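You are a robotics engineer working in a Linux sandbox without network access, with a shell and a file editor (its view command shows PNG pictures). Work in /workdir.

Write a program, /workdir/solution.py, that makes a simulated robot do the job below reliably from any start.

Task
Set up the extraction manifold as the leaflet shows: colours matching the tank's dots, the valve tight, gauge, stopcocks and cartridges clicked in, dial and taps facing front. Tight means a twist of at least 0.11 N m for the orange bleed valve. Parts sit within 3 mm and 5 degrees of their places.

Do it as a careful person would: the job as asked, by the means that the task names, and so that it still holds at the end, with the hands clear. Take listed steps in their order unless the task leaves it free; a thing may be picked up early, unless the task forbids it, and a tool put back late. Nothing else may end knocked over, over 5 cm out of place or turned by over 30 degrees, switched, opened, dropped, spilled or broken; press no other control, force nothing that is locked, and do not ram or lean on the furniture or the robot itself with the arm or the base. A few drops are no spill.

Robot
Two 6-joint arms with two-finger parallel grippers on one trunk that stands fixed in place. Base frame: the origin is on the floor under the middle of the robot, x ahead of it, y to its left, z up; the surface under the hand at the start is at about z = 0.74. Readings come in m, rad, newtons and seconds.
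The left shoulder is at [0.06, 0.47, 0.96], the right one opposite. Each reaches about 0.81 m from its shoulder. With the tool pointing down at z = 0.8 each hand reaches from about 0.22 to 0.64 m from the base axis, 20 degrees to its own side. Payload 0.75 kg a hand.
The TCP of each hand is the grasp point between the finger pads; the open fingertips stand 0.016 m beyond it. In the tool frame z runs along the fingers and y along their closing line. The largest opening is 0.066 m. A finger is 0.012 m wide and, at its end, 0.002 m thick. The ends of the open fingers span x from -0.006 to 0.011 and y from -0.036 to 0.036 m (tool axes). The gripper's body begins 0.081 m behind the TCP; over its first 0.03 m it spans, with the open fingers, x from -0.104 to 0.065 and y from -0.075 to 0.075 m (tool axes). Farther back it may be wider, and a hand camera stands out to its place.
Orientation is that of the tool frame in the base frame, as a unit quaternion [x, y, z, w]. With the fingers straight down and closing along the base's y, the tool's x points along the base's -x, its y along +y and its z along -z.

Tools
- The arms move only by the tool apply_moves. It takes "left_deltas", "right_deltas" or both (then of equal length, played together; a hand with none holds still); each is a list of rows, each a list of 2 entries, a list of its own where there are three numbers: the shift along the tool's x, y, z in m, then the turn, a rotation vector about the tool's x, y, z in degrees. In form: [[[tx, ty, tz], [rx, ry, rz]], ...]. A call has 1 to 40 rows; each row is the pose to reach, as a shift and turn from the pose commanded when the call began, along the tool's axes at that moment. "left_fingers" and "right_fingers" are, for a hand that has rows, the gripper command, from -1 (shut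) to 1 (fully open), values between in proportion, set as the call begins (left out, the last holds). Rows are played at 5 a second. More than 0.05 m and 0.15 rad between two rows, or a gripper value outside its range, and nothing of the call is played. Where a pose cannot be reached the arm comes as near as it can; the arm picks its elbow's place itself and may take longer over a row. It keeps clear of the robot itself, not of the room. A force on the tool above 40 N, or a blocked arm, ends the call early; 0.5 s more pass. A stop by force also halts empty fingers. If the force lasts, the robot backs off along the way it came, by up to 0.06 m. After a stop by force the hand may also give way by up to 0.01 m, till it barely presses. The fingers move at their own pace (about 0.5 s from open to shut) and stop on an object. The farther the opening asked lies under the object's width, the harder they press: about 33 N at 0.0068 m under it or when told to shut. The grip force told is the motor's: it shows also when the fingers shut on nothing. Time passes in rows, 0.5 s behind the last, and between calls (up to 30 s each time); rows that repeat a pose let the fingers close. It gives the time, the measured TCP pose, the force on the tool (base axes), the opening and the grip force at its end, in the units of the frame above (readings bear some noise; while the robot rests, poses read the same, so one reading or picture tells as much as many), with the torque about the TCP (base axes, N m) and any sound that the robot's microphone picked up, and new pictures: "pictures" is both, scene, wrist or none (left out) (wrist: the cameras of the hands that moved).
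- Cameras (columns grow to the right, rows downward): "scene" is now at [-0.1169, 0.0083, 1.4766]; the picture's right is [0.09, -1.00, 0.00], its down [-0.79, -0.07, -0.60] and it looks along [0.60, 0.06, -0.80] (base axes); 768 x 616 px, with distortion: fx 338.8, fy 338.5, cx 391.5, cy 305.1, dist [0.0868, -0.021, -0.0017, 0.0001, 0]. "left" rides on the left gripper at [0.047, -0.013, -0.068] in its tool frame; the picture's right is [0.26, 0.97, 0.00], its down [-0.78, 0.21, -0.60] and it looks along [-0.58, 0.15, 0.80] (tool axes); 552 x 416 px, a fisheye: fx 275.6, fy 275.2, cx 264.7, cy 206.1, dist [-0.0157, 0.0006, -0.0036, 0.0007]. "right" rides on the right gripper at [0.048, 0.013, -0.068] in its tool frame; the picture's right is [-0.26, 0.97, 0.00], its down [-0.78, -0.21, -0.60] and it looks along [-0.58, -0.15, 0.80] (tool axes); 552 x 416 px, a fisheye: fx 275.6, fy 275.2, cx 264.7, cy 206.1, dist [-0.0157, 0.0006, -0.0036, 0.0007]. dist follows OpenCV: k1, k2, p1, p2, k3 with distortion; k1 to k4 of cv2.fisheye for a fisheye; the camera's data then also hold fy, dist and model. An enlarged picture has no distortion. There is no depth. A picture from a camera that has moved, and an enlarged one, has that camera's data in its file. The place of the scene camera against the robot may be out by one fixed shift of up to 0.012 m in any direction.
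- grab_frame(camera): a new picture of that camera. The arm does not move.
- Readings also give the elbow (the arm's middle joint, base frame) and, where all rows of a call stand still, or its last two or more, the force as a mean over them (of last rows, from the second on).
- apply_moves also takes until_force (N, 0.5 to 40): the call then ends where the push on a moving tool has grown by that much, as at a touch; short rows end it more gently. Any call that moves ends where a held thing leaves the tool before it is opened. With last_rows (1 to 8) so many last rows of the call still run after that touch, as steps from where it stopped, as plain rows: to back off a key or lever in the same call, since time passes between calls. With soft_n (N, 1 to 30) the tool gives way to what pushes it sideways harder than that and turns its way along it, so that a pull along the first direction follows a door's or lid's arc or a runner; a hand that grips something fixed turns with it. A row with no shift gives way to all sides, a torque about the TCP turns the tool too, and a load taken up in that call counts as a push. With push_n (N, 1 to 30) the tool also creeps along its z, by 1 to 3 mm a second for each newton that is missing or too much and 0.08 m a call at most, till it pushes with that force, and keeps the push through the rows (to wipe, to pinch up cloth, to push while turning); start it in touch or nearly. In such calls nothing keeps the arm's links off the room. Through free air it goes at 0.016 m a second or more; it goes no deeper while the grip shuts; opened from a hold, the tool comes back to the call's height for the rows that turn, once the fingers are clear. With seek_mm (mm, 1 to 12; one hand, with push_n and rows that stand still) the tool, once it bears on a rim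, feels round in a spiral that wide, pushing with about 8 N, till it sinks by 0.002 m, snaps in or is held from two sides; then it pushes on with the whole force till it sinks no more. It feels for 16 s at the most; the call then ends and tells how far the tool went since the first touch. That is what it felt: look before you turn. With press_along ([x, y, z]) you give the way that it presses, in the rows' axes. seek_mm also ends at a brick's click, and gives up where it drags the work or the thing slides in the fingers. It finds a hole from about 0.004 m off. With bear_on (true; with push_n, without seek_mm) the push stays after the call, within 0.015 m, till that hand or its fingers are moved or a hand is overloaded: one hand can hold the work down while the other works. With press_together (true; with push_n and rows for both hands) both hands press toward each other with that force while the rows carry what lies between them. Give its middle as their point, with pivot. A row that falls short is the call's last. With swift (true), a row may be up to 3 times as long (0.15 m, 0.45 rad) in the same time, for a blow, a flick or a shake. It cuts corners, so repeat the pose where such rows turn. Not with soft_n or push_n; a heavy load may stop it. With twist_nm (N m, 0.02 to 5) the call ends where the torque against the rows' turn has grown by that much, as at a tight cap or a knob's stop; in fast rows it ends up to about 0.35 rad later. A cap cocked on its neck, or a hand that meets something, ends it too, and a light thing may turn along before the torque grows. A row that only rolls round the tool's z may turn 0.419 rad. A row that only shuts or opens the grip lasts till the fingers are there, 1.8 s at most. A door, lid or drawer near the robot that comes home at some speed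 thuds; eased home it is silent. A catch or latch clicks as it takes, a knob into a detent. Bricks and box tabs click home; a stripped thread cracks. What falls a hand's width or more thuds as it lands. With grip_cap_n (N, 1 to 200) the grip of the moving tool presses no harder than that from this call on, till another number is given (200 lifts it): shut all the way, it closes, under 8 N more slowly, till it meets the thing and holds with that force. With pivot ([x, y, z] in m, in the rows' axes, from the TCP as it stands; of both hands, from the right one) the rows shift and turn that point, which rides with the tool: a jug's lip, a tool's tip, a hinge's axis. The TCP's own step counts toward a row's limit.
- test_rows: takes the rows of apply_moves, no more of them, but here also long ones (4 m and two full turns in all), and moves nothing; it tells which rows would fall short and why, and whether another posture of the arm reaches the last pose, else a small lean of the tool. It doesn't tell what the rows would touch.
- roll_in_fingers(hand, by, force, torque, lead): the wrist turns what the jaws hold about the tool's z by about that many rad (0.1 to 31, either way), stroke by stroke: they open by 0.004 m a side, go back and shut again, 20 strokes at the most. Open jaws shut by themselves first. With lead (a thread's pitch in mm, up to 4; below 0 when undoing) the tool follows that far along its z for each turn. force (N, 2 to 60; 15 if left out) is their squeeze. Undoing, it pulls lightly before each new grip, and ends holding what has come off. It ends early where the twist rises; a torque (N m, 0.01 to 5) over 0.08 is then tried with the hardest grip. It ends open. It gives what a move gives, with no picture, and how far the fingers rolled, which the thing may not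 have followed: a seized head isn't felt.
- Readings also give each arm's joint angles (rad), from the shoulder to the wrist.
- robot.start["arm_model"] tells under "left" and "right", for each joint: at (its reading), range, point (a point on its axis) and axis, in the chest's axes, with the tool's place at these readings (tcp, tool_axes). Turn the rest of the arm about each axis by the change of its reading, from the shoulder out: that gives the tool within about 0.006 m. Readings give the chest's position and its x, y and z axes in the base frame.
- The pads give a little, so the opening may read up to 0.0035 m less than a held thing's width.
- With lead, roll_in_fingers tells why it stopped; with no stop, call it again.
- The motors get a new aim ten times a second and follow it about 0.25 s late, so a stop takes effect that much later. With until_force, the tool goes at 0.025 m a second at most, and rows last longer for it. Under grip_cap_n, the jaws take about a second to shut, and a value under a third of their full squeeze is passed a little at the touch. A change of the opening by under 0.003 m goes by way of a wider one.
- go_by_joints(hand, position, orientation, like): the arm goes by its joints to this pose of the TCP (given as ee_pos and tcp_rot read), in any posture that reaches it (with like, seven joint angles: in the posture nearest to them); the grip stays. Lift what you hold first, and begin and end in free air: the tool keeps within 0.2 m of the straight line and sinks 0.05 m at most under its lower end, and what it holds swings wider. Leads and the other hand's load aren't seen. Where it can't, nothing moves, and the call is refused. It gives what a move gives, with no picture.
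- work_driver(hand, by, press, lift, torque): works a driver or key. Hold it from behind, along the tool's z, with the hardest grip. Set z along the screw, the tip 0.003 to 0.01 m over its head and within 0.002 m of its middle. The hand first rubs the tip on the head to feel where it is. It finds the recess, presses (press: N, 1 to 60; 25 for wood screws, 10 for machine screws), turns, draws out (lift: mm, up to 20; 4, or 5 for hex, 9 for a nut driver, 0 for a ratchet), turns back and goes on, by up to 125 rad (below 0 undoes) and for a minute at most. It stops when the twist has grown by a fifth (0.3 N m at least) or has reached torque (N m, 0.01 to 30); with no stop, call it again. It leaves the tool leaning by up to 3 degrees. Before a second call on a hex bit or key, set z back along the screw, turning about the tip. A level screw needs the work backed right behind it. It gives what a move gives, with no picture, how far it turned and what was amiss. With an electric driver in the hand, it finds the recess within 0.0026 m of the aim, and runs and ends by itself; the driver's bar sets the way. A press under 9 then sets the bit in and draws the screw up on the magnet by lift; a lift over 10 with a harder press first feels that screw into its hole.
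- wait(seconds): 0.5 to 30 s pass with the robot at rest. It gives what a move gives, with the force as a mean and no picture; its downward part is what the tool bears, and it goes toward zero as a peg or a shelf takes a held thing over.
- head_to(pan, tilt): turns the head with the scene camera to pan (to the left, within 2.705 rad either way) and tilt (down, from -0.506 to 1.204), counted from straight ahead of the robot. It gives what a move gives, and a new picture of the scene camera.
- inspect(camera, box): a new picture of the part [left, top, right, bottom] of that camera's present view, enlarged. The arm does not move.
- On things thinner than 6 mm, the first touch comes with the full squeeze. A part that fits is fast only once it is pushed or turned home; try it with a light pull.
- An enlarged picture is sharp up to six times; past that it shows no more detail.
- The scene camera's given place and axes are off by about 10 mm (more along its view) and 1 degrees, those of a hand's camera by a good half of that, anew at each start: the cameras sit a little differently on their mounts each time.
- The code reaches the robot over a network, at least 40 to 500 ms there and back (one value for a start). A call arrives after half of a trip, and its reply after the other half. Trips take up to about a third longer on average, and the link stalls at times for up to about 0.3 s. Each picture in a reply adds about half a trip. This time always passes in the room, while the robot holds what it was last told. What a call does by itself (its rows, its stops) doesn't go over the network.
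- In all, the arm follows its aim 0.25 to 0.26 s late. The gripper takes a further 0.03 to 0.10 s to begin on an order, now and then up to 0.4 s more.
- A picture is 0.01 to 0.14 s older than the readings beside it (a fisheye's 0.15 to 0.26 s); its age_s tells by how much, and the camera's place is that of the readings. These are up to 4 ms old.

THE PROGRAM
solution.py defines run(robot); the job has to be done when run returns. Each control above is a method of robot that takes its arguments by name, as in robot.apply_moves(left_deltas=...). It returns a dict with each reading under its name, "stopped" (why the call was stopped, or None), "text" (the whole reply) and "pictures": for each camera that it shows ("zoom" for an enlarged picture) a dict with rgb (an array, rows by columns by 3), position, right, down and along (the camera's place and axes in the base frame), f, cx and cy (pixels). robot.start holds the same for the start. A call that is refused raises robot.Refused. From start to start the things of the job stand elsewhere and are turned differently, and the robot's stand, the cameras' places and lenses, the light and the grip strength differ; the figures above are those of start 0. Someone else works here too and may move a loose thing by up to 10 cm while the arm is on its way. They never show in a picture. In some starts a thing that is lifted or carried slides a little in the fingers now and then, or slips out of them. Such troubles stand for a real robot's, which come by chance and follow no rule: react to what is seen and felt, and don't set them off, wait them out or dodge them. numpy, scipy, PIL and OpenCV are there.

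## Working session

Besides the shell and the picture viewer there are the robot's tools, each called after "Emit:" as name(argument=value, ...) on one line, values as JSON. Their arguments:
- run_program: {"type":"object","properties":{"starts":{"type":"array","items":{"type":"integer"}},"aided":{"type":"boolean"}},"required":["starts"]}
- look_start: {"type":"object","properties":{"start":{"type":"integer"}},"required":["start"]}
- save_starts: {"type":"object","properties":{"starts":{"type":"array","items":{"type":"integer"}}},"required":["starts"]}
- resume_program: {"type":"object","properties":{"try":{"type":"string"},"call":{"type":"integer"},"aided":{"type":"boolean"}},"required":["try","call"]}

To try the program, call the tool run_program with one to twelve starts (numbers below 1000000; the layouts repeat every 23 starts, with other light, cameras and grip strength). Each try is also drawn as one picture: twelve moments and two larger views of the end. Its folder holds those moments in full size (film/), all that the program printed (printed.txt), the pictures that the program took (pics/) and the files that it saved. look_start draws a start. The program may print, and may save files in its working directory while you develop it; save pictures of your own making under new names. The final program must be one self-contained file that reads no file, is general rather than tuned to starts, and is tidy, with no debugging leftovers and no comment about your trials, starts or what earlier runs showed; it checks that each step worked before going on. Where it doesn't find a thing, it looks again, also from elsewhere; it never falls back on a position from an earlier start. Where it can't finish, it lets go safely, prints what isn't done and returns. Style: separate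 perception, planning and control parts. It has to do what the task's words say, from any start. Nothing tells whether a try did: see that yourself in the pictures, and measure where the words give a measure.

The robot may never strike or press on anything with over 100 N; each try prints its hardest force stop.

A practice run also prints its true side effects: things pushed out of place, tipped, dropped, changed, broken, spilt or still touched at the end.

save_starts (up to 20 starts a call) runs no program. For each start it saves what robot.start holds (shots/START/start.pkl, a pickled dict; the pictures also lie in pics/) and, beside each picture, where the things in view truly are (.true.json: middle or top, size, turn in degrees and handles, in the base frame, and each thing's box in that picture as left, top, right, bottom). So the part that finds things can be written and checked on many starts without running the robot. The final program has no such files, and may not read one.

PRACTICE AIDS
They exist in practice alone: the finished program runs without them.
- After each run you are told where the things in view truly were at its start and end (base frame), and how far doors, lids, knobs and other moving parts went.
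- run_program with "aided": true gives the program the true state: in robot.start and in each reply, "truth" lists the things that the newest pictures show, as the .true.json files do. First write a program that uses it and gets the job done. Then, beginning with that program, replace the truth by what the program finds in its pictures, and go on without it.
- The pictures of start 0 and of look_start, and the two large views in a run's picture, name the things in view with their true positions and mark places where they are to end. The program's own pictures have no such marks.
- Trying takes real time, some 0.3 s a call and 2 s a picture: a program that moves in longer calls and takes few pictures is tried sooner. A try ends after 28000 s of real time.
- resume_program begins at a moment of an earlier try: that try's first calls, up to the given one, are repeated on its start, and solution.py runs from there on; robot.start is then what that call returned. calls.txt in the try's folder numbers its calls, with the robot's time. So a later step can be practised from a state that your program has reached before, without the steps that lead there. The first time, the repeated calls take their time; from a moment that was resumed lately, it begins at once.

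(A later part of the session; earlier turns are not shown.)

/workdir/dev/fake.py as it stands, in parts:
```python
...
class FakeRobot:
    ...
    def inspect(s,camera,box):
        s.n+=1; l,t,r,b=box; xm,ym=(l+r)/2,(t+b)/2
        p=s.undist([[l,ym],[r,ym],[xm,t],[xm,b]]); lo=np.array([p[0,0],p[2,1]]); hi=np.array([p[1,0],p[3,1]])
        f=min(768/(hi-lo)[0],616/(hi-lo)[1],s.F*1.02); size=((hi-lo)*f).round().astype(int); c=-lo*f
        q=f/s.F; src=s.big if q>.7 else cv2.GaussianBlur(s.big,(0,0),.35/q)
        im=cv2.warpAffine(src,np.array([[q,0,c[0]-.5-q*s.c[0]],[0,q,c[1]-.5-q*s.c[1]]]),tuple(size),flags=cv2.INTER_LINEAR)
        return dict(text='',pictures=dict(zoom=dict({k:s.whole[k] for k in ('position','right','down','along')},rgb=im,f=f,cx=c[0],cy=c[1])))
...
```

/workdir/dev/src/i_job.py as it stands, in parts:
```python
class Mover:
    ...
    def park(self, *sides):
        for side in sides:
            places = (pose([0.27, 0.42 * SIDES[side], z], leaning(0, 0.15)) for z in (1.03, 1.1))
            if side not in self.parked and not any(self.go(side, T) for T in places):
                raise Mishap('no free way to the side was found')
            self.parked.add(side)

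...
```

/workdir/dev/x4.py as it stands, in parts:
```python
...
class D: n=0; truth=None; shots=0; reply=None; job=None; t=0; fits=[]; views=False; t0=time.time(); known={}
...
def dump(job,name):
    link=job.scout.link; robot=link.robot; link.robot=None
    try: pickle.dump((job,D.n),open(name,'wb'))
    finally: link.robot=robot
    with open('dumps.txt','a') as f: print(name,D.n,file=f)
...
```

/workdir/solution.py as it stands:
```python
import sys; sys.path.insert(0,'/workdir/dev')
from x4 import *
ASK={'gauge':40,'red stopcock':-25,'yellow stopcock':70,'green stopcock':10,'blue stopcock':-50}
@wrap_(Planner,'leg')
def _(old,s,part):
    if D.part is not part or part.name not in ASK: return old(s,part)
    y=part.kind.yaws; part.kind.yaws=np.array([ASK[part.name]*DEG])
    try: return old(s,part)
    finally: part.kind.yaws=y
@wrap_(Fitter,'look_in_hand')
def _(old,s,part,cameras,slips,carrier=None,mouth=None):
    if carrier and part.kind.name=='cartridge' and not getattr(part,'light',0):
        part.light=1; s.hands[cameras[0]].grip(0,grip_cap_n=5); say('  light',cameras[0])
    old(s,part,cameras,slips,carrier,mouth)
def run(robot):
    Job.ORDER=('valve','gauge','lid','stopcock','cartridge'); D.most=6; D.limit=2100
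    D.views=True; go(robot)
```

```bash
cd /workdir; grep -l "tiles" runs/*/solution.py dev/old/* 2>/dev/null | head -3; f=$(grep -l "tiles" runs/*/solution.py | head -1); cat $f; sed -n 1,60p dev/src/e1_arm.py
```

```text
runs/027_start0/solution.py
runs/027_start2/solution.py
runs/027_start3/solution.py
import sys; sys.path.insert(0,'/workdir/dev')
from x3 import *
def run(robot):
    j=Job(robot); k=int(os.getcwd().split('start')[-1])
    for side,hand in j.hands.items(): hand.stroke(hand.arm.angles); j.park(side)
    r=robot.head_to(pan=0.0,tilt=0.88); whole=r['pictures']['scene']; truth={t['name']:t for t in r['truth']}; tiles=[]
    for y in (170,260,350):
        for x in range(70,600,116):
            r=robot.inspect(camera='scene',box=[x,y,x+128,y+103]); p=r['pictures']['zoom']; p['rgb']=cv2.imencode('.jpg',p['rgb'],[1,96])[1]; tiles.append(p)
            truth.update({t['name']:t for t in r.get('truth') or []})
    pickle.dump(dict(start=robot.start,whole=whole,tiles=tiles,truth=truth,reply={k:v for k,v in D.reply.items() if k!='pictures'}),open('/workdir/mosaics/%d.pkl'%k,'wb'))
    for side in SIDES: robot.wait(seconds=.5)


# ======================================================================================
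# Perception: what is where
# ======================================================================================

SIDES = {'left': 1, 'right': -1}


def camera_pose(picture):
    axes = np.column_stack([picture['right'], picture['down'], picture['along']])
    return pose(picture['position'], Rotation.from_matrix(axes).as_matrix())


def tool_pose(reply, side):
    return pose(reply[f'{side}_ee_pos'], Rotation.from_quat(reply[f'{side}_tcp_rot']).as_matrix())


class Arm:
    """Where an arm truly is: its readings, their offsets, and a slack that changes as it moves."""

    SLACK = spread(0.8, 0.22)
    JITTER = spread(0.1, 0.04)

    def __init__(self, side, start, belief):
        self.side, self.belief = side, belief
        self.chain = Chain(start['arm_model'][side], np.array(start['chest position']))
        self.base = Frame()
        self.joints = Joints(self.chain, self.base)
        self.tool = Frame(parent=self.joints, shape=palm_shape(SIDES[side]))
        self.camera = Frame(inv(tool_pose(start, side)) @ camera_pose(start['pictures'][side]), self.tool)
        self.fingers = [Frame(parent=self.tool, shape=finger_shape(k)) for k in (-1, 1)]
        self.limbs = [Frame(parent=self.base, shape=limb_shape(300)) for _ in range(2)]
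        self.body = self.fingers + [self.tool] + self.limbs
        belief.doubt(self.base, spread(3, 0.1))
        belief.doubt(self.joints, np.diag(np.array([1.0, 1.0, 1.3, 2.2, 2.2, 2.2]) * DEG) ** 2)
        belief.doubt(self.tool, self.SLACK)
        belief.doubt(self.camera, spread((3.5, 3.5, 6), 0.6))
        self.width = WIDEST
        self.read(start)

    @property
    def angles(self):
        return self.joints.angles

    def read(self, reply):
        q = np.array(reply[f'{self.side}_joint angles'])[Chain.USED]
        reading = tool_pose(reply, self.side)
        for _ in range(2):
            T = self.chain.forward(q)
            weights = np.r_[[1 / (0.1 * MM)] * 3, [1 / (0.04 * DEG)] * 3]
            miss = np.r_[reading[:3, 3] - T[:3, 3], rotvec(reading[:3, :3] @ T[:3, :3].T)] * weights
            J = self.chain.jacobian(q) * weights[:, None]
            q = q + np.linalg.solve(J.T @ J + np.eye(6) / (0.1 * DEG) ** 2, J.T @ miss)
        travel = norm((q - self.angles) * [1, 1, 1, 0.5, 0.7, 0.3])
        if travel > 3e-4:
            keep = math.exp(-travel / 0.8)
            self.tool.state = nudged(np.eye(4), keep * step_between(np.eye(4), self.tool.state))
            self.belief.doubt(self.tool, (1 - keep ** 2) * self.SLACK + self.JITTER, keep)
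        self.joints.angles, self.width = q, reply[f'{self.side}_gripper_width']
```

```bash
cd /workdir; cat dev/src/d_fit.py
```

```text
# ======================================================================================
# Perception: fitting shapes to pictures
# ======================================================================================


def ramp(value, low, high):
    return np.clip((value - low) / (high - low), 0, 1)


def paint_scores(rgb, slack=1.0):
    """How much each pixel (0 to 1) looks like each paint, which is the last index. With slack, paler and darker ones do too."""
    hsv = cv2.cvtColor(np.ascontiguousarray(rgb, np.float32), cv2.COLOR_RGB2HSV)
    hue, sat, val = hsv[..., 0], hsv[..., 1], hsv[..., 2]
    vivid, bright = sat * slack, val * slack

    def hue_near(middle, sure, possible):
        return ramp(np.abs((hue - middle + 180) % 360 - 180), possible, sure)

    lit = ramp(bright, 0.10, 0.18)
    out = np.empty(hue.shape + PAINTS.shape, np.float32)
    out[..., UNKNOWN] = out[..., HOLE] = out[..., GLASS] = 1
    out[..., RED] = hue_near(356, 11, 19) * ramp(vivid, 0.3, 0.5) * lit
    out[..., ORANGE] = hue_near(21, 8, 15) * ramp(vivid, 0.35, 0.55) * lit
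    out[..., LIT_ORANGE] = hue_near(21, 10, 17) * ramp(vivid, 0.15, 0.3) * lit
    out[..., YELLOW] = hue_near(46, 9, 16) * ramp(vivid, 0.3, 0.5) * lit
    out[..., BRASS] = hue_near(42, 13, 22) * ramp(vivid, 0.3, 0.5) * ramp(bright, 0.06, 0.14)
    out[..., GREEN] = hue_near(135, 20, 33) * ramp(vivid, 0.25, 0.45) * lit
    out[..., BLUE] = hue_near(225, 10, 17) * ramp(sat, 0.25, 0.55) * lit
    out[..., WHITE] = ramp(sat, 0.32, 0.2) * ramp(bright, 0.35, 0.6)
    out[..., BLACK] = out[..., ROBOT] = ramp(val, 0.42, 0.24) * ramp(sat * val, 0.14, 0.07)
    out[..., GREY] = ramp(sat, 0.32, 0.2) * ramp(val, 0.68, 0.55) * ramp(bright, 0.08, 0.16)
    out[..., MINT] = np.maximum(hue_near(140, 40, 65) * ramp(sat, 0.4, 0.28), ramp(sat, 0.2, 0.1)) * ramp(bright * slack, 0.35, 0.5)
    out[..., TABLE] = hue_near(209, 14, 25) * ramp(vivid, 0.12, 0.22) * ramp(sat, 0.68, 0.55)
    return out


def spread(shift, turn):
    """A pose's covariance from the deviations of its shift (mm) and its turn (degrees), each one number or three."""
    return np.diag(np.r_[np.broadcast_to(shift, 3) * MM, np.broadcast_to(turn, 3) * DEG] ** 2)


class Frame:
    """A pose that rides on a parent. A thing is a frame with a shape."""

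    def __init__(self, local=None, parent=None, shape=None):
        self.state = np.eye(4) if local is None else local.copy()
        self.parent, self.shape = parent, shape

    @property
    def local(self):
        return self.state

    @property
    def world(self):
        return self.local if self.parent is None else self.parent.world @ self.local

    def line(self):
        """This frame and all that it rides on."""
        return [self] + (self.parent.line() if self.parent else [])

    def rides_on(self, other):
        return other in self.line()

    def nudge(self, step):
        self.state = nudged(self.state, step)

    def gain(self):
        """The frame's shift and turn, in its own axes, for each number of a nudge."""
        return np.eye(6)


class Joints(Frame):
    """The tool's pose by an arm's joint readings. What is unsure here are the readings' offsets."""

    def __init__(self, chain, parent):
        super().__init__(parent=parent)
        self.chain, self.state, self.angles, self._known = chain, np.zeros(6), np.zeros(6), (None, None)

    @property
    def local(self):
        q = self.angles + self.state
        if not np.array_equal(q, self._known[0]):
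            self._known = q, self.chain.forward(q)
        return self._known[1]

    def nudge(self, step):
        self.state = self.state + step

    def gain(self):
        return np.kron(np.eye(2), self.local[:3, :3].T) @ self.chain.jacobian(self.angles + self.state)


class Belief:
    """How unsure the frames are, all together: one covariance with six rows for each."""

    def __init__(self):
        self.frames, self.cov = [], np.zeros((0, 0))

    def rows(self, frames):
        return np.array([6 * self.frames.index(f) + k for f in frames for k in range(6)], int)

    def doubt(self, frame, cov, keep=1.0):
        """Keep this share of what is known of the frame's error, and add a new one."""
        if frame not in self.frames:
            self.frames.append(frame)
            self.cov = np.pad(self.cov, (0, 6))
        rows = self.rows([frame])
        self.cov[rows] *= keep
        self.cov[:, rows] *= keep
        self.cov[np.ix_(rows, rows)] += cov

    def _sway(self, carrier, place):
        """How a place that rides on the carrier moves, in its own axes, with each of the unsure numbers."""
        out = np.zeros((6, len(self.cov)))
        for frame in carrier.line() if carrier else []:
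            if frame in self.frames:
                out[:, self.rows([frame])] = carry(frame.world, place) @ frame.gain()
        return out

    def between(self, frame, other, place):
        """The covariance of a place on the frame as seen from the other frame."""
        sway = self._sway(frame, place) - self._sway(other, place)
        return sway @ self.cov @ sway.T

    def attach(self, frame, parent):
        """Let the frame ride on another parent from now on, without moving it."""
        place = frame.world
        change = np.eye(len(self.cov))
        change[self.rows([frame])] = self._sway(frame, place) - self._sway(parent, place)
        self.cov = change @ self.cov @ change.T
        frame.state, frame.parent = (inv(parent.world) @ place if parent else place), parent

    def learn(self, frames, step, cov):
        """These frames were nudged by the step and are now as sure as cov says; let the others follow."""
        rows = self.rows(frames)
        before = self.cov[np.ix_(rows, rows)]
        gain = np.linalg.solve(before, self.cov[rows]).T
        for frame, follow in zip(self.frames, (gain @ step).reshape(-1, 6)):
            if frame not in frames:
                frame.nudge(follow)
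        self.cov = self.cov - gain @ (before - cov) @ gain.T
        self.cov = (self.cov + self.cov.T) / 2

    def observe(self, frame, other, place, wanted, noise):
        """Learn that a place on the frame lies as wanted, seen from the other frame, within the noise."""
        sway = self._sway(frame, place) - self._sway(other, place)
        gain = self.cov @ sway.T @ np.linalg.inv(sway @ self.cov @ sway.T + noise)
        for each, step in zip(self.frames, (gain @ step_between(place, wanted)).reshape(-1, 6)):
            each.nudge(step)
        self.cov = self.cov - gain @ sway @ self.cov
        self.cov = (self.cov + self.cov.T) / 2


class View:
    """An enlarged picture (these have no distortion) and the frame of the camera that took it."""

    TABLE_COLOUR = np.array([0.44, 0.53, 0.62])

    def __init__(self, picture, camera, balance=1.0):
        self.image = (picture['rgb'] * (balance / 255)).astype(np.float32)
        self.f, self.centre = picture['f'], np.array([picture['cx'], picture['cy']]) - 0.5
        self.size = np.array(self.image.shape[1::-1])
        self.camera = camera
        self._blurred, self._scores = {}, {}

    def crop(self, points, margin):
        """Keep only what lies within the margin round the points."""
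        pixels = self.project(points)
        pad = 20 + self.f * margin / np.linalg.norm(points - self.camera.world[:3, 3], axis=1).min()
        low = np.clip(pixels.min(0) - pad, 0, self.size - 16).astype(int)
        high = np.clip(pixels.max(0) + pad, low + 16, self.size).astype(int)
        self.image, self.centre, self.size = self.image[low[1]:high[1], low[0]:high[0]].copy(), self.centre - low, high - low
        return self

    def project(self, points):
        p = apply(inv(self.camera.world), points)
        return self.centre + self.f * p[..., :2] / np.maximum(p[..., 2:], 1e-6)

    def rays(self, pixels):
        p = (np.asarray(pixels, float) - self.centre) / self.f
        return unit(np.concatenate([p, np.ones(p.shape[:-1] + (1,))], -1)) @ self.camera.world[:3, :3].T

    def at_height(self, pixels, z):
        eye, rays = self.camera.world[:3, 3], self.rays(pixels)
        return eye + rays * (z - eye[2]) / rays[..., 2:]

    def holds(self, pixels, margin=0):
        return ((pixels >= margin) & (pixels <= self.size - 1 - margin)).all(-1)

    def colours(self, pixels, blur):
        blur = round(blur * 2) / 2
        if blur not in self._blurred:
            self._blurred[blur] = cv2.GaussianBlur(self.image, (0, 0), max(blur, 0.6))
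        if pixels is None:
            return self._blurred[blur]
        return cv2.remap(self._blurred[blur], pixels.astype(np.float32), None, cv2.INTER_LINEAR,
                         borderMode=cv2.BORDER_REPLICATE)

    def balance(self, things):
        """The gain for each channel that gives the table its known colour."""
        pixels = np.mgrid[:self.size[0]:8, :self.size[1]:8].reshape(2, -1).T
        x, y, _ = self.at_height(pixels, TABLE_TOP).T
        pixels = pixels[(self.cast(things, pixels)[1] == TABLE) & (x > 0.3) & (x < 0.8) & (np.abs(y) < 0.5)]
        rgb = self.image[pixels[:, 1], pixels[:, 0]]
        if len(rgb) < 200:
            return np.ones(3)
        blueness = rgb[:, 2] - rgb[:, 0]
        return np.clip(self.TABLE_COLOUR / np.median(rgb[blueness >= np.median(blueness)], axis=0), 0.6, 1.6)

    def paints_within(self, radius):
        """Coarse maps of where each paint is near, followed by maps of where something else is near."""
        cell = max(1, round(radius / 2))
        fine = max(1, min(cell, 2))
        if fine not in self._scores:
            self._scores[fine] = paint_scores(cv2.resize(self.colours(None, 0.6), None, fx=1 / fine, fy=1 / fine,
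                                                         interpolation=cv2.INTER_AREA))
        scores = np.dstack([self._scores[fine], 1 - self._scores[fine]])
        scores = cv2.dilate(scores, np.ones((math.ceil(cell / fine),) * 2, np.uint8))
        scores = cv2.resize(scores, None, fx=fine / cell, fy=fine / cell, interpolation=cv2.INTER_NEAREST_EXACT)
        scores = cv2.GaussianBlur(cv2.dilate(scores, np.ones((3, 3), np.uint8)), (3, 3), 0)
        return cell, np.pad(scores, ((1, 1), (1, 1), (0, 0)), constant_values=0.2)

    def cast(self, things, pixels):
        """Distance, paint and index of the thing that each pixel should show."""
        eye, rays = self.camera.world[:3, 3], self.rays(pixels)
        depth, paint, owner = np.full(len(rays), np.inf), np.full(len(rays), UNKNOWN), np.full(len(rays), -1)
        for k, thing in enumerate(things):
            T = inv(thing.world)
            own_eye, own_rays = apply(T, eye), rays @ T[:3, :3].T
            way = thing.shape.middle - own_eye
            near = np.flatnonzero(way @ way - np.maximum(own_rays @ way, 0) ** 2 < thing.shape.reach ** 2)
            if len(near):
                t, p = thing.shape.cast(own_eye, own_rays[near])
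                front = t < depth[near]
                near = near[front]
                depth[near], paint[near], owner[near] = t[front], p[front], k
        return depth, paint, owner


class Edges:
    """The edge points of some things that a view should show, with the paints at their two sides."""

    SLACK = 1.4

    def __init__(self, view, targets, things, spacing=9):
        self.view, self.targets = view, targets
        C = view.camera.world
        eye = C[:3, 3]
        found = []
        for k, thing in enumerate(targets):
            T = thing.world
            own, along = thing.shape.outline(apply(inv(T), eye), spacing / view.f)
            found.append(np.column_stack([own, apply(T, own), along @ T[:3, :3].T, np.full(len(own), k)]))
        found = np.vstack(found)
        index = np.flatnonzero(((found[:, 3:6] - eye) @ C[:3, 2] > 0.02) & view.holds(view.project(found[:, 3:6]), 4))
        own, points, along, owner = np.hsplit(found[index], [3, 6, 9])
        pixels = view.project(points)
        normals = unit(view.project(points + along * 1e-5) - pixels)[:, ::-1] * [1, -1]
        distance = np.linalg.norm(points - eye, axis=1)
        gap = np.clip(0.35 * MM * view.f / distance, 1.5, 4)[:, None]
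        depth, paint, _ = view.cast(things, np.vstack([pixels, pixels + gap * normals, pixels - gap * normals]))
        depth, paint = depth.reshape(3, -1), paint.reshape(3, -1)
        clear = (depth[0] > distance - 0.4 * MM) & (depth[1:].min(0) > distance - 2 * MM - 6 * gap[:, 0] * distance / view.f)
        keep = clear & (paint[1] != paint[2]) & ~np.isin(paint[1:], VAGUE).all(0)
        self.index, self.own, self.owner = index[keep], own[keep], owner[keep, 0].astype(int)
        self.points, self.pixels, self.normals = points[keep], pixels[keep], normals[keep]
        self.paints, self.scale = paint[1:, keep], view.f / distance[keep]

    def __len__(self):
        return len(self.points)

    def search(self, reach):
        """Look along the normals, so many pixels far, for the three likeliest edges at each point."""
        step = max(0.7, reach / 14)
        side = max(2, round(2.1 / step))
        n = math.ceil(reach / step) + side
        line = self.pixels[:, None] + self.normals[:, None] * (np.arange(-n, n + 1) * step)[None, :, None]
        across = self.normals[:, None, ::-1] * [1.5, -1.5]
        rgb = sum(self.view.colours(line + s * across, 0.6 * step) for s in (-1, 0, 1)) / 3
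        change = np.linalg.norm(rgb[:, 2:] - rgb[:, :-2], axis=2)
        level = rgb[:, 1:-1].max(2)
        self.shaded = (self.paints == ROBOT).any(0) & (level.max(1) < 0.25)
        strict, mild, rows = paint_scores(rgb), paint_scores(rgb, self.SLACK), np.arange(len(self))
        first, second = (np.where(np.isin(own, VAGUE)[:, None], 1 - 0.8 * strict[rows, :, other], mild[rows, :, own])
                         for own, other in (self.paints, self.paints[::-1]))
        before, here, after = (change[:, side - 1 + k:change.shape[1] - side + 1 + k] for k in (-1, 0, 1))
        worth = (ramp(here / (0.15 + level[:, side - 1:level.shape[1] - side + 1]), 0.02, 0.2)
                 * (0.03 + first[:, 2 * side:]) * (0.15 + second[:, :-2 * side])
                 * (here > before) * (here >= after) * self.view.holds(line[:, side:-side], 2))
        worth = worth * np.sqrt(here / (here.max(1, keepdims=True) + 1e-6))
        best = np.argsort(-worth, axis=1)[:, :3]
        before, here, after, self.worth = (np.take_along_axis(v, best, 1) for v in (before, here, after, worth))
        fine = np.clip(0.5 * (before - after) / np.minimum(before - 2 * here + after, -1e-9), -0.5, 0.5)
        self.offsets = (best - (n - side) + fine) * step

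    def likeness(self, places, radius):
        """For each set of places of the points: how many find their two paints within the radius."""
        cell, maps = self.view.paints_within(radius)
        vague = np.isin(self.paints, VAGUE)
        wanted = np.where(vague, self.paints[::-1] + len(PAINTS), self.paints)
        found = 1
        for side, sign in enumerate((1, -1)):
            at = ((places + sign * 0.8 * radius * self.normals + 0.5) / cell + 1).astype(np.int32)
            found = found * maps[np.clip(at[..., 1], 0, maps.shape[0] - 1), np.clip(at[..., 0], 0, maps.shape[1] - 1), wanted[side]]
        return found.sum(-1)

    def slopes(self, frames, way=None):
        """How far each point moves along its normal (or another way in the picture) for a step of each frame."""
        C = self.view.camera.world
        p = apply(inv(C), self.points)
        way = self.normals if way is None else np.broadcast_to(way, self.normals.shape)
        pull = np.column_stack([way, -(way * p[:, :2]).sum(1) / p[:, 2]])
        pull = (pull * self.view.f / p[:, 2:]) @ C[:3, :3].T
        columns = []
        for frame in frames:
            T = frame.world
            sign = np.array([t.rides_on(frame) for t in self.targets], float)[self.owner] - self.view.camera.rides_on(frame)
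            own = pull @ T[:3, :3]
            columns.append(sign[:, None] * np.hstack([own, np.cross(apply(inv(T), self.points), own)]) @ frame.gain())
        return np.hstack(columns)


class Fit:
    """Moves the unsure frames until the shapes' edges lie on the edges in the pictures. Ends with keep or undo.

    A sighting is a view and the things to trace in it; any of the things given besides may hide them.
    """

    ALIKE = 5.0

    def __init__(self, belief, sightings, things):
        self.belief, self.sightings, self.things = belief, sightings, things
        carriers = {f for view, targets in sightings for end in [view.camera] + targets for f in end.line()}
        self.frames = [f for f in belief.frames if f in carriers]
        self.before = self.after = [f.state for f in self.frames]
        rows = belief.rows(self.frames)
        self.cov = belief.cov[np.ix_(rows, rows)]
        self.prior = self.info = np.linalg.inv(self.cov)
        self.step, self.edges = np.zeros(len(rows)), []

    def _trace(self, spacing):
        return [e for e in (Edges(view, targets, self.things, spacing) for view, targets in self.sightings) if len(e) > 3]

    def _nudge(self, step):
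        self.step = self.step + step
        for frame, own in zip(self.frames, step.reshape(-1, 6)):
            frame.nudge(own)
        self.after = [f.state for f in self.frames]

    def hunt(self, tries=1000):
        """A rough search through all that the belief allows, for when the edges may be far off."""
        edges = self._trace(14)
        if not edges:
            return self
        root = np.linalg.cholesky(self.cov)
        slopes = [np.stack([e.slopes(self.frames, way) for way in np.eye(2)], 1) @ root for e in edges]
        flat = np.concatenate(slopes).reshape(-1, len(root))
        sizes, ways = np.linalg.eigh(flat.T @ flat / len(flat))
        ways = ways[:, sizes > min(0.25, 0.5 * sizes[-1])]
        slopes = [s @ ways for s in slopes]
        ranges = [math.sqrt(np.median((s ** 2).sum((1, 2)))) for s in slopes]
        rng, best, width = np.random.default_rng(0), np.zeros((1, ways.shape[1])), 1.0
        while width * max(ranges) > 5:
            draws = best[rng.integers(len(best), size=tries)] + width * rng.normal(size=(tries, best.shape[1]))
            draws = np.vstack([best, draws])
            score = -0.0015 * len(flat) * (draws ** 2).sum(1)
            for e, s, r in zip(edges, slopes, ranges):
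                places = e.pixels + (draws @ s.reshape(-1, best.shape[1]).T).reshape(len(draws), -1, 2)
                score = score + e.likeness(places, max(3.0, 0.3 * width * r))
            best = draws[np.argsort(-score)[:12]]
            width, tries = width * 0.55, 400
        self._nudge(root @ ways @ best[0])
        return self

    def run(self, reaches=(14, 9, 5, 4)):
        """One round for each reach: how many pixels an edge may lie from where it is expected."""
        for reach in reaches:
            self.edges = self._trace(9)
            if self.edges:
                self._round(reach)
        return self

    def _round(self, reach):
        for e in self.edges:
            e.search(reach)
        J = np.vstack([e.slopes(self.frames) for e in self.edges])
        offsets, worth, scale = (np.concatenate([getattr(e, n) for e in self.edges]) for n in ('offsets', 'worth', 'scale'))
        noise = np.hypot(max(0.45, reach / 20), 0.1 * MM * scale)
        step = np.zeros(len(self.step))
        for share in (0.6, 0.4, 0.25, 0.15, 0.1, 0.05, 0, 0):
            width = np.hypot(share * reach, 1.5 * noise)
            near = worth * np.exp(-0.5 * ((offsets - (J @ step)[:, None]) / width[:, None]) ** 2)
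            total = near.sum(1)
            weight = total / (total + 0.12) / (self.ALIKE * (noise ** 2 + (0.2 * share * reach) ** 2))
            aim = (near * offsets).sum(1) / (total + 1e-12)
            self.info = self.prior + J.T @ (J * weight[:, None])
            step = np.linalg.solve(self.info, J.T @ (weight * aim) - self.prior @ self.step)
        self._nudge(step)
        for e, t in zip(self.edges, np.split(total, np.cumsum([len(e) for e in self.edges])[:-1])):
            e.matched = t > 0.12

    def support(self, thing):
        """The share of the thing's edge points that were found, and their number. Those in the hand's shade may lack."""
        found = [e.matched[(e.owner == e.targets.index(thing)) & (e.matched | ~e.shaded)] for e in self.edges if thing in e.targets]
        found = np.concatenate(found) if found else np.zeros(0)
        return float(found.sum() / max(len(found), 1)), len(found)

    def surprise(self):
        """By how many deviations the frames had to move."""
        return math.sqrt(self.step @ self.prior @ self.step)

    def keep(self):
        for frame, state in zip(self.frames, self.after):
            frame.state = state
        self.belief.learn(self.frames, self.step, np.linalg.inv(self.info))

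    def undo(self):
        for frame, state in zip(self.frames, self.before):
            frame.state = state
```

```bash
cd /workdir; cp solution.py dev/old/exp044.py; cat > solution.py <<'EOF'
import sys; sys.path.insert(0,'/workdir/dev')
from x4 import *
def run(robot):
    j=D.job=Job(robot); k=int(os.getcwd().split('start')[-1])
    j.mover.park(*SIDES)
    r=robot.head_to(pan=0.0,tilt=0.88); whole=r['pictures']['scene']; truth={t['name']:t for t in r['truth']}; tiles=[]
    for y in (170,260,350):
        for x in range(70,600,116):
            r=robot.inspect(camera='scene',box=[x,y,x+128,y+103]); p=r['pictures']['zoom']; p['rgb']=cv2.imencode('.jpg',p['rgb'],[1,96])[1]; tiles.append(p)
            truth.update({t['name']:t for t in r.get('truth') or []})
    pickle.dump(dict(start=robot.start,whole=whole,tiles=tiles,truth=truth,reply={k:v for k,v in D.reply.items() if k!='pictures'}),open('/workdir/mosaics/%d.pkl'%k,'wb'))
EOF
```

```text
(no output)
```

Emit:
run_program(starts=[47,49,50,53,56,79], aided=true)

```text
start 47: the program ran to its end; ended at 27 s after 22 calls; force stops 0; side effects: none; picture: runs/045_start47/film.png
truly, at the start (base frame, m): white tube rack middle [0.417, 0.304, 0.794], turned 88.0 degrees; cream manifold lid middle [0.644, 0.28, 0.769], turned -91.0 degrees; red collection tube middle [0.583, -0.447, 0.787], turned -90.0 degrees; yellow collection tube middle [0.583, -0.339, 0.787], turned -90.0 degrees; green collection tube middle [0.583, -0.501, 0.787], turned -90.0 degrees; blue collection tube middle [0.583, -0.393, 0.787], turned -90.0 degrees; red stopcock middle [0.398, -0.408, 0.765], turned -76.0 degrees; red extraction cartridge middle [0.523, -0.501, 0.786], turned -90.0 degrees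; yellow stopcock middle [0.394, -0.497, 0.765], turned 140.0 degrees; yellow extraction cartridge middle [0.523, -0.447, 0.786], turned -90.0 degrees; green stopcock middle [0.404, -0.339, 0.766], turned -90.0 degrees; green extraction cartridge middle [0.523, -0.393, 0.786], turned -90.0 degrees; blue stopcock middle [0.394, -0.453, 0.765], turned 33.0 degrees; blue extraction cartridge middle [0.523, -0.339, 0.786], turned -90.0 degrees; vacuum gauge middle [0.464, -0.474, 0.78], turned -90.0 degrees; orange bleed valve middle [0.464, -0.366, 0.765], turned -90.0 degrees
truly, at the end (base frame, m): white tube rack middle [0.417, 0.304, 0.794], turned 88.0 degrees; cream manifold lid middle [0.644, 0.28, 0.769], turned -91.0 degrees; red collection tube middle [0.583, -0.447, 0.787], turned -90.0 degrees; yellow collection tube middle [0.583, -0.339, 0.787], turned -90.0 degrees; green collection tube middle [0.583, -0.501, 0.787], turned -90.0 degrees; blue collection tube middle [0.583, -0.393, 0.787], turned -90.0 degrees; red stopcock middle [0.398, -0.408, 0.765], turned -76.0 degrees; red extraction cartridge middle [0.523, -0.501, 0.786], turned -90.0 degrees; yellow stopcock middle [0.394, -0.497, 0.765], turned 140.0 degrees; yellow extraction cartridge middle [0.523, -0.447, 0.786], turned -90.0 degrees; green stopcock middle [0.404, -0.339, 0.766], turned -90.0 degrees; green extraction cartridge middle [0.523, -0.393, 0.786], turned -90.0 degrees; blue stopcock middle [0.394, -0.453, 0.765], turned 33.0 degrees; blue extraction cartridge middle [0.523, -0.339, 0.786], turned -90.0 degrees; vacuum gauge middle [0.464, -0.474, 0.78], turned -90.0 degrees; orange bleed valve middle [0.464, -0.366, 0.765], turned -90.0 degrees

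start 49: the program ran to its end; ended at 22 s after 22 calls; force stops 0; side effects: none; picture: runs/045_start49/film.png
truly, at the start (base frame, m): white tube rack middle [0.323, 0.237, 0.794], turned 58.0 degrees; cream manifold lid middle [0.528, 0.265, 0.772], turned -89.0 degrees; red collection tube middle [0.533, -0.447, 0.787], turned -90.0 degrees; yellow collection tube middle [0.533, -0.339, 0.787], turned -90.0 degrees; green collection tube middle [0.533, -0.501, 0.787], turned -90.0 degrees; blue collection tube middle [0.533, -0.393, 0.787], turned -90.0 degrees; red stopcock middle [0.339, -0.386, 0.765], turned -67.0 degrees; red extraction cartridge middle [0.473, -0.501, 0.786], turned -90.0 degrees; yellow stopcock middle [0.354, -0.501, 0.766], turned -90.0 degrees; yellow extraction cartridge middle [0.473, -0.447, 0.786], turned -90.0 degrees; green stopcock middle [0.354, -0.339, 0.766], turned -90.0 degrees; green extraction cartridge middle [0.473, -0.393, 0.786], turned -90.0 degrees; blue stopcock middle [0.354, -0.447, 0.766], turned -90.0 degrees; blue extraction cartridge middle [0.473, -0.339, 0.786], turned -90.0 degrees; vacuum gauge middle [0.414, -0.474, 0.78], turned -90.0 degrees; orange bleed valve middle [0.398, -0.379, 0.765], turned -127.0 degrees
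truly, at the end (base frame, m): white tube rack middle [0.323, 0.237, 0.794], turned 58.0 degrees; cream manifold lid middle [0.528, 0.265, 0.772], turned -89.0 degrees; red collection tube middle [0.533, -0.447, 0.787], turned -90.0 degrees; yellow collection tube middle [0.533, -0.339, 0.787], turned -90.0 degrees; green collection tube middle [0.533, -0.501, 0.787], turned -90.0 degrees; blue collection tube middle [0.533, -0.393, 0.787], turned -90.0 degrees; red stopcock middle [0.339, -0.386, 0.765], turned -67.0 degrees; red extraction cartridge middle [0.473, -0.501, 0.786], turned -90.0 degrees; yellow stopcock middle [0.354, -0.501, 0.766], turned -90.0 degrees; yellow extraction cartridge middle [0.473, -0.447, 0.786], turned -90.0 degrees; green stopcock middle [0.354, -0.339, 0.766], turned -90.0 degrees; green extraction cartridge middle [0.473, -0.393, 0.786], turned -90.0 degrees; blue stopcock middle [0.354, -0.447, 0.766], turned -90.0 degrees; blue extraction cartridge middle [0.473, -0.339, 0.786], turned -90.0 degrees; vacuum gauge middle [0.414, -0.474, 0.78], turned -90.0 degrees; orange bleed valve middle [0.398, -0.379, 0.765], turned -127.0 degrees

start 50: the program ran to its end; ended at 23 s after 22 calls; force stops 0; side effects: none; picture: runs/045_start50/film.png
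truly, at the start (base frame, m): white tube rack middle [0.377, 0.473, 0.793], turned 101.0 degrees; cream manifold lid middle [0.599, 0.368, 0.772], turned 45.0 degrees; red collection tube middle [0.589, -0.356, 0.787], turned -85.0 degrees; yellow collection tube middle [0.58, -0.248, 0.787], turned -85.0 degrees; green collection tube middle [0.594, -0.409, 0.787], turned -85.0 degrees; blue collection tube middle [0.585, -0.302, 0.787], turned -85.0 degrees; red stopcock middle [0.405, -0.297, 0.765], turned -121.0 degrees; red extraction cartridge middle [0.534, -0.414, 0.786], turned -85.0 degrees; yellow stopcock middle [0.425, -0.415, 0.765], turned -12.0 degrees; yellow extraction cartridge middle [0.529, -0.36, 0.786], turned -85.0 degrees; green stopcock middle [0.402, -0.263, 0.766], turned -85.0 degrees; green extraction cartridge middle [0.525, -0.307, 0.786], turned -85.0 degrees; blue stopcock middle [0.411, -0.37, 0.766], turned -85.0 degrees; blue extraction cartridge middle [0.542, -0.256, 0.759], turned -25.0 degrees; vacuum gauge middle [0.484, -0.372, 0.78], turned 97.0 degrees; orange bleed valve middle [0.464, -0.285, 0.765], turned -85.0 degrees
truly, at the end (base frame, m): white tube rack middle [0.377, 0.473, 0.793], turned 101.0 degrees; cream manifold lid middle [0.599, 0.368, 0.772], turned 45.0 degrees; red collection tube middle [0.589, -0.356, 0.787], turned -85.0 degrees; yellow collection tube middle [0.58, -0.248, 0.787], turned -85.0 degrees; green collection tube middle [0.594, -0.409, 0.787], turned -85.0 degrees; blue collection tube middle [0.585, -0.302, 0.787], turned -85.0 degrees; red stopcock middle [0.405, -0.297, 0.765], turned -121.0 degrees; red extraction cartridge middle [0.534, -0.414, 0.786], turned -85.0 degrees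; yellow stopcock middle [0.425, -0.415, 0.765], turned -12.0 degrees; yellow extraction cartridge middle [0.529, -0.36, 0.786], turned -85.0 degrees; green stopcock middle [0.402, -0.263, 0.766], turned -85.0 degrees; green extraction cartridge middle [0.525, -0.307, 0.786], turned -85.0 degrees; blue stopcock middle [0.411, -0.37, 0.766], turned -85.0 degrees; blue extraction cartridge middle [0.542, -0.256, 0.759], turned -25.0 degrees; vacuum gauge middle [0.484, -0.372, 0.78], turned 97.0 degrees; orange bleed valve middle [0.464, -0.285, 0.765], turned -85.0 degrees

start 53: the program ran to its end; ended at 31 s after 22 calls; force stops 0; side effects: none; picture: runs/045_start53/film.png
truly, at the start (base frame, m): white tube rack middle [0.409, 0.402, 0.794], turned 21.0 degrees; cream manifold lid middle [0.332, 0.139, 0.762], turned 85.0 degrees; red collection tube middle [0.533, -0.297, 0.787], turned -90.0 degrees; yellow collection tube middle [0.533, -0.189, 0.787], turned -90.0 degrees; green collection tube middle [0.533, -0.351, 0.787], turned -90.0 degrees; blue collection tube middle [0.533, -0.243, 0.787], turned -90.0 degrees; red stopcock middle [0.354, -0.243, 0.766], turned -90.0 degrees; red extraction cartridge middle [0.473, -0.351, 0.786], turned -90.0 degrees; yellow stopcock middle [0.354, -0.351, 0.766], turned -90.0 degrees; yellow extraction cartridge middle [0.473, -0.297, 0.786], turned -90.0 degrees; green stopcock middle [0.351, -0.2, 0.765], turned 118.0 degrees; green extraction cartridge middle [0.473, -0.243, 0.786], turned -90.0 degrees; blue stopcock middle [0.354, -0.297, 0.766], turned -90.0 degrees; blue extraction cartridge middle [0.46, -0.21, 0.786], turned 160.0 degrees; vacuum gauge middle [0.414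, -0.324, 0.78], turned -90.0 degrees; orange bleed valve middle [0.403, -0.247, 0.763], turned -6.0 degrees
truly, at the end (base frame, m): white tube rack middle [0.409, 0.402, 0.794], turned 21.0 degrees; cream manifold lid middle [0.332, 0.139, 0.762], turned 85.0 degrees; red collection tube middle [0.533, -0.297, 0.787], turned -90.0 degrees; yellow collection tube middle [0.533, -0.189, 0.787], turned -90.0 degrees; green collection tube middle [0.533, -0.351, 0.787], turned -90.0 degrees; blue collection tube middle [0.533, -0.243, 0.787], turned -90.0 degrees; red stopcock middle [0.354, -0.243, 0.766], turned -90.0 degrees; red extraction cartridge middle [0.473, -0.351, 0.786], turned -90.0 degrees; yellow stopcock middle [0.354, -0.351, 0.766], turned -90.0 degrees; yellow extraction cartridge middle [0.473, -0.297, 0.786], turned -90.0 degrees; green stopcock middle [0.351, -0.2, 0.765], turned 118.0 degrees; green extraction cartridge middle [0.473, -0.243, 0.786], turned -90.0 degrees; blue stopcock middle [0.354, -0.297, 0.766], turned -90.0 degrees; blue extraction cartridge middle [0.46, -0.21, 0.786], turned 160.0 degrees; vacuum gauge middle [0.414, -0.324, 0.78], turned -90.0 degrees; orange bleed valve middle [0.403, -0.247, 0.763], turned -6.0 degrees

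start 56: the program ran to its end; ended at 25 s after 22 calls; force stops 0; side effects: none; picture: runs/045_start56/film.png
truly, at the start (base frame, m): white tube rack middle [0.526, 0.393, 0.794], turned 175.0 degrees; cream manifold lid middle [0.633, 0.242, 0.771], turned 176.0 degrees; red collection tube middle [0.583, -0.397, 0.787], turned -90.0 degrees; yellow collection tube middle [0.583, -0.289, 0.787], turned -90.0 degrees; green collection tube middle [0.583, -0.451, 0.787], turned -90.0 degrees; blue collection tube middle [0.583, -0.343, 0.787], turned -90.0 degrees; red stopcock middle [0.384, -0.328, 0.765], turned -70.0 degrees; red extraction cartridge middle [0.523, -0.451, 0.786], turned -90.0 degrees; yellow stopcock middle [0.404, -0.451, 0.766], turned -90.0 degrees; yellow extraction cartridge middle [0.523, -0.397, 0.786], turned -90.0 degrees; green stopcock middle [0.404, -0.289, 0.766], turned -90.0 degrees; green extraction cartridge middle [0.523, -0.343, 0.786], turned -90.0 degrees; blue stopcock middle [0.404, -0.397, 0.766], turned -90.0 degrees; blue extraction cartridge middle [0.523, -0.289, 0.786], turned -90.0 degrees; vacuum gauge middle [0.464, -0.424, 0.78], turned -90.0 degrees; orange bleed valve middle [0.464, -0.316, 0.765], turned -90.0 degrees
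truly, at the end (base frame, m): white tube rack middle [0.526, 0.393, 0.794], turned 175.0 degrees; cream manifold lid middle [0.633, 0.242, 0.771], turned 176.0 degrees; red collection tube middle [0.583, -0.397, 0.787], turned -90.0 degrees; yellow collection tube middle [0.583, -0.289, 0.787], turned -90.0 degrees; green collection tube middle [0.583, -0.451, 0.787], turned -90.0 degrees; blue collection tube middle [0.583, -0.343, 0.787], turned -90.0 degrees; red stopcock middle [0.384, -0.328, 0.765], turned -70.0 degrees; red extraction cartridge middle [0.523, -0.451, 0.786], turned -90.0 degrees; yellow stopcock middle [0.404, -0.451, 0.766], turned -90.0 degrees; yellow extraction cartridge middle [0.523, -0.397, 0.786], turned -90.0 degrees; green stopcock middle [0.404, -0.289, 0.766], turned -90.0 degrees; green extraction cartridge middle [0.523, -0.343, 0.786], turned -90.0 degrees; blue stopcock middle [0.404, -0.397, 0.766], turned -90.0 degrees; blue extraction cartridge middle [0.523, -0.289, 0.786], turned -90.0 degrees; vacuum gauge middle [0.464, -0.424, 0.78], turned -90.0 degrees; orange bleed valve middle [0.464, -0.316, 0.765], turned -90.0 degrees

start 79: the program ran to its end; ended at 22 s after 22 calls; force stops 0; side effects: none; picture: runs/045_start79/film.png
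truly, at the start (base frame, m): white tube rack middle [0.526, 0.393, 0.794], turned 175.0 degrees; cream manifold lid middle [0.633, 0.242, 0.771], turned 176.0 degrees; red collection tube middle [0.583, -0.397, 0.787], turned -90.0 degrees; yellow collection tube middle [0.583, -0.289, 0.787], turned -90.0 degrees; green collection tube middle [0.583, -0.451, 0.787], turned -90.0 degrees; blue collection tube middle [0.583, -0.343, 0.787], turned -90.0 degrees; red stopcock middle [0.384, -0.328, 0.765], turned -70.0 degrees; red extraction cartridge middle [0.523, -0.451, 0.786], turned -90.0 degrees; yellow stopcock middle [0.404, -0.451, 0.766], turned -90.0 degrees; yellow extraction cartridge middle [0.523, -0.397, 0.786], turned -90.0 degrees; green stopcock middle [0.404, -0.289, 0.766], turned -90.0 degrees; green extraction cartridge middle [0.523, -0.343, 0.786], turned -90.0 degrees; blue stopcock middle [0.404, -0.397, 0.766], turned -90.0 degrees; blue extraction cartridge middle [0.523, -0.289, 0.786], turned -90.0 degrees; vacuum gauge middle [0.464, -0.424, 0.78], turned -90.0 degrees; orange bleed valve middle [0.464, -0.316, 0.765], turned -90.0 degrees
truly, at the end (base frame, m): white tube rack middle [0.526, 0.393, 0.794], turned 175.0 degrees; cream manifold lid middle [0.633, 0.242, 0.771], turned 176.0 degrees; red collection tube middle [0.583, -0.397, 0.787], turned -90.0 degrees; yellow collection tube middle [0.583, -0.289, 0.787], turned -90.0 degrees; green collection tube middle [0.583, -0.451, 0.787], turned -90.0 degrees; blue collection tube middle [0.583, -0.343, 0.787], turned -90.0 degrees; red stopcock middle [0.384, -0.328, 0.765], turned -70.0 degrees; red extraction cartridge middle [0.523, -0.451, 0.786], turned -90.0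 degrees; yellow stopcock middle [0.404, -0.451, 0.766], turned -90.0 degrees; yellow extraction cartridge middle [0.523, -0.397, 0.786], turned -90.0 degrees; green stopcock middle [0.404, -0.289, 0.766], turned -90.0 degrees; green extraction cartridge middle [0.523, -0.343, 0.786], turned -90.0 degrees; blue stopcock middle [0.404, -0.397, 0.766], turned -90.0 degrees; blue extraction cartridge middle [0.523, -0.289, 0.786], turned -90.0 degrees; vacuum gauge middle [0.464, -0.424, 0.78], turned -90.0 degrees; orange bleed valve middle [0.464, -0.316, 0.765], turned -90.0 degrees
```

```bash
cd /workdir; export OPENBLAS_NUM_THREADS=1; (python3 dev/t_find.py 56 79 47 > /tmp/a.txt 2>&1 &) ; python3 dev/t_find.py 49 50 53 > /tmp/b.txt 2>&1; sleep 15; cat /tmp/a.txt /tmp/b.txt; grep -n "SURVEY\| pin" runs/044_start56/log.txt | head
```

```text
== 56 54s pics 39 bias [  2. -22.  -1.] tank [ 0.538 -0.06   0.741] tank 0.64/0.87 tray 0.85/0.75 mat 0.68/0.78 min share 0.34 sup 0.82
  MISSING yellow tube
  MISSING gauge
== 79 43s pics 34 bias [-5. -8. -1.] tank [ 0.529 -0.046  0.741] tank 0.56/0.91 tray 0.68/0.80 mat 0.60/0.78 min share 0.35 sup 0.76
  MISSING yellow tube
== 47 39s pics 25 bias [-14.   5.   0.] tank [ 0.522 -0.086  0.74 ] tank 0.72/0.87 tray 0.85/0.76 mat 0.95/0.87 min share 0.38 sup 0.73
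== 49 50s pics 30 bias [-9.  0.  1.] tank [ 0.481 -0.092  0.739] tank 0.76/0.86 tray 0.85/0.72 mat 0.87/0.92 min share 0.50 sup 0.79
== 50 50s pics 41 bias [ 22. -23.  -1.] tank [ 0.559 -0.01   0.741] tank 0.50/0.85 tray 0.82/0.80 mat 0.94/0.85 min share 0.47 sup 0.69
   rack err [ 31. -17.  -3.] tilt 8/7 dyaw -1 0.84/0.98
   lid err [ 28. -22.   0.] tilt 1/0 dyaw -1 0.87/0.95
  MISSING yellow tube
   red stopcock err [ 7. -2.  0.] tilt 1/0 dyaw 179 0.73/0.88
   blue cartridge err [1. 1. 0.] tilt 85/88 dyaw 177 0.63/0.78
  MISSING gauge
== 53 43s pics 37 bias [-11.  -5.   0.] tank [0.481 0.055 0.74 ] tank 0.68/0.88 tray 0.84/0.81 mat 0.95/0.89 min share 0.50 sup 0.69
  MISSING yellow tube
  MISSING gauge
   valve err [0. 1. 0.] tilt 93/90 dyaw -179 0.92/0.69
1:  v0 pin blue cartridge False 0.07 0.15 0.21 0.05 [ 0.723 -0.417  0.749] err [ 200.  -127.8  -36.8] tilt 0/88
2:  v1 pin gauge False 0.14 0.10 0.10 0.05 [ 0.844 -0.698  0.757] err [ 380.4 -273.5  -22.8] tilt 0/63 yaw 0/135.0
3:  v2 pin gauge False 0.14 0.10 0.08 0.08 [ 0.826 -0.676  0.77 ] err [ 362.2 -252.2   -9.9] tilt 0/0 yaw 0/135.0
4:SURVEY call 34 tank [ 0.535 -0.061  0.741] lost [] lying ['green tube', 'green cartridge']
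47:  v49 pin gauge True 0.60 0.60 [ 0.472 -0.425  0.78 ] err [ 8.4 -1.1 -0.3] tilt 0/1 yaw 0/0.0
90:  v77 pin green stopcock False 0.13 0.16 0.21 0.20 [ 0.566 -0.367  0.755] err [162.  -78.2 -11.5] tilt 0/90 yaw 0/15.0
109:  v94 pin green stopcock False 0.41 0.40 0.38 0.35 [ 0.577 -0.371  0.759] err [172.5 -82.4  -7.1] tilt 0/90 yaw 0/-135.0
110:  v95 pin green stopcock True 0.28 0.34 0.45 0.44 0.45 [ 0.564 -0.365  0.765] err [159.7 -75.9  -1.1] tilt 0/0 yaw 0/-171.5
111:SURVEY call 623 tank [ 0.541 -0.043  0.742] lost [] lying ['green tube', 'green cartridge']
132:  v113 pin green stopcock True 0.40 0.50 0.21 0.39 0.50 [ 0.564 -0.366  0.765] err [160.5 -76.8  -1.4] tilt 0/0 yaw 0/-171.0
```

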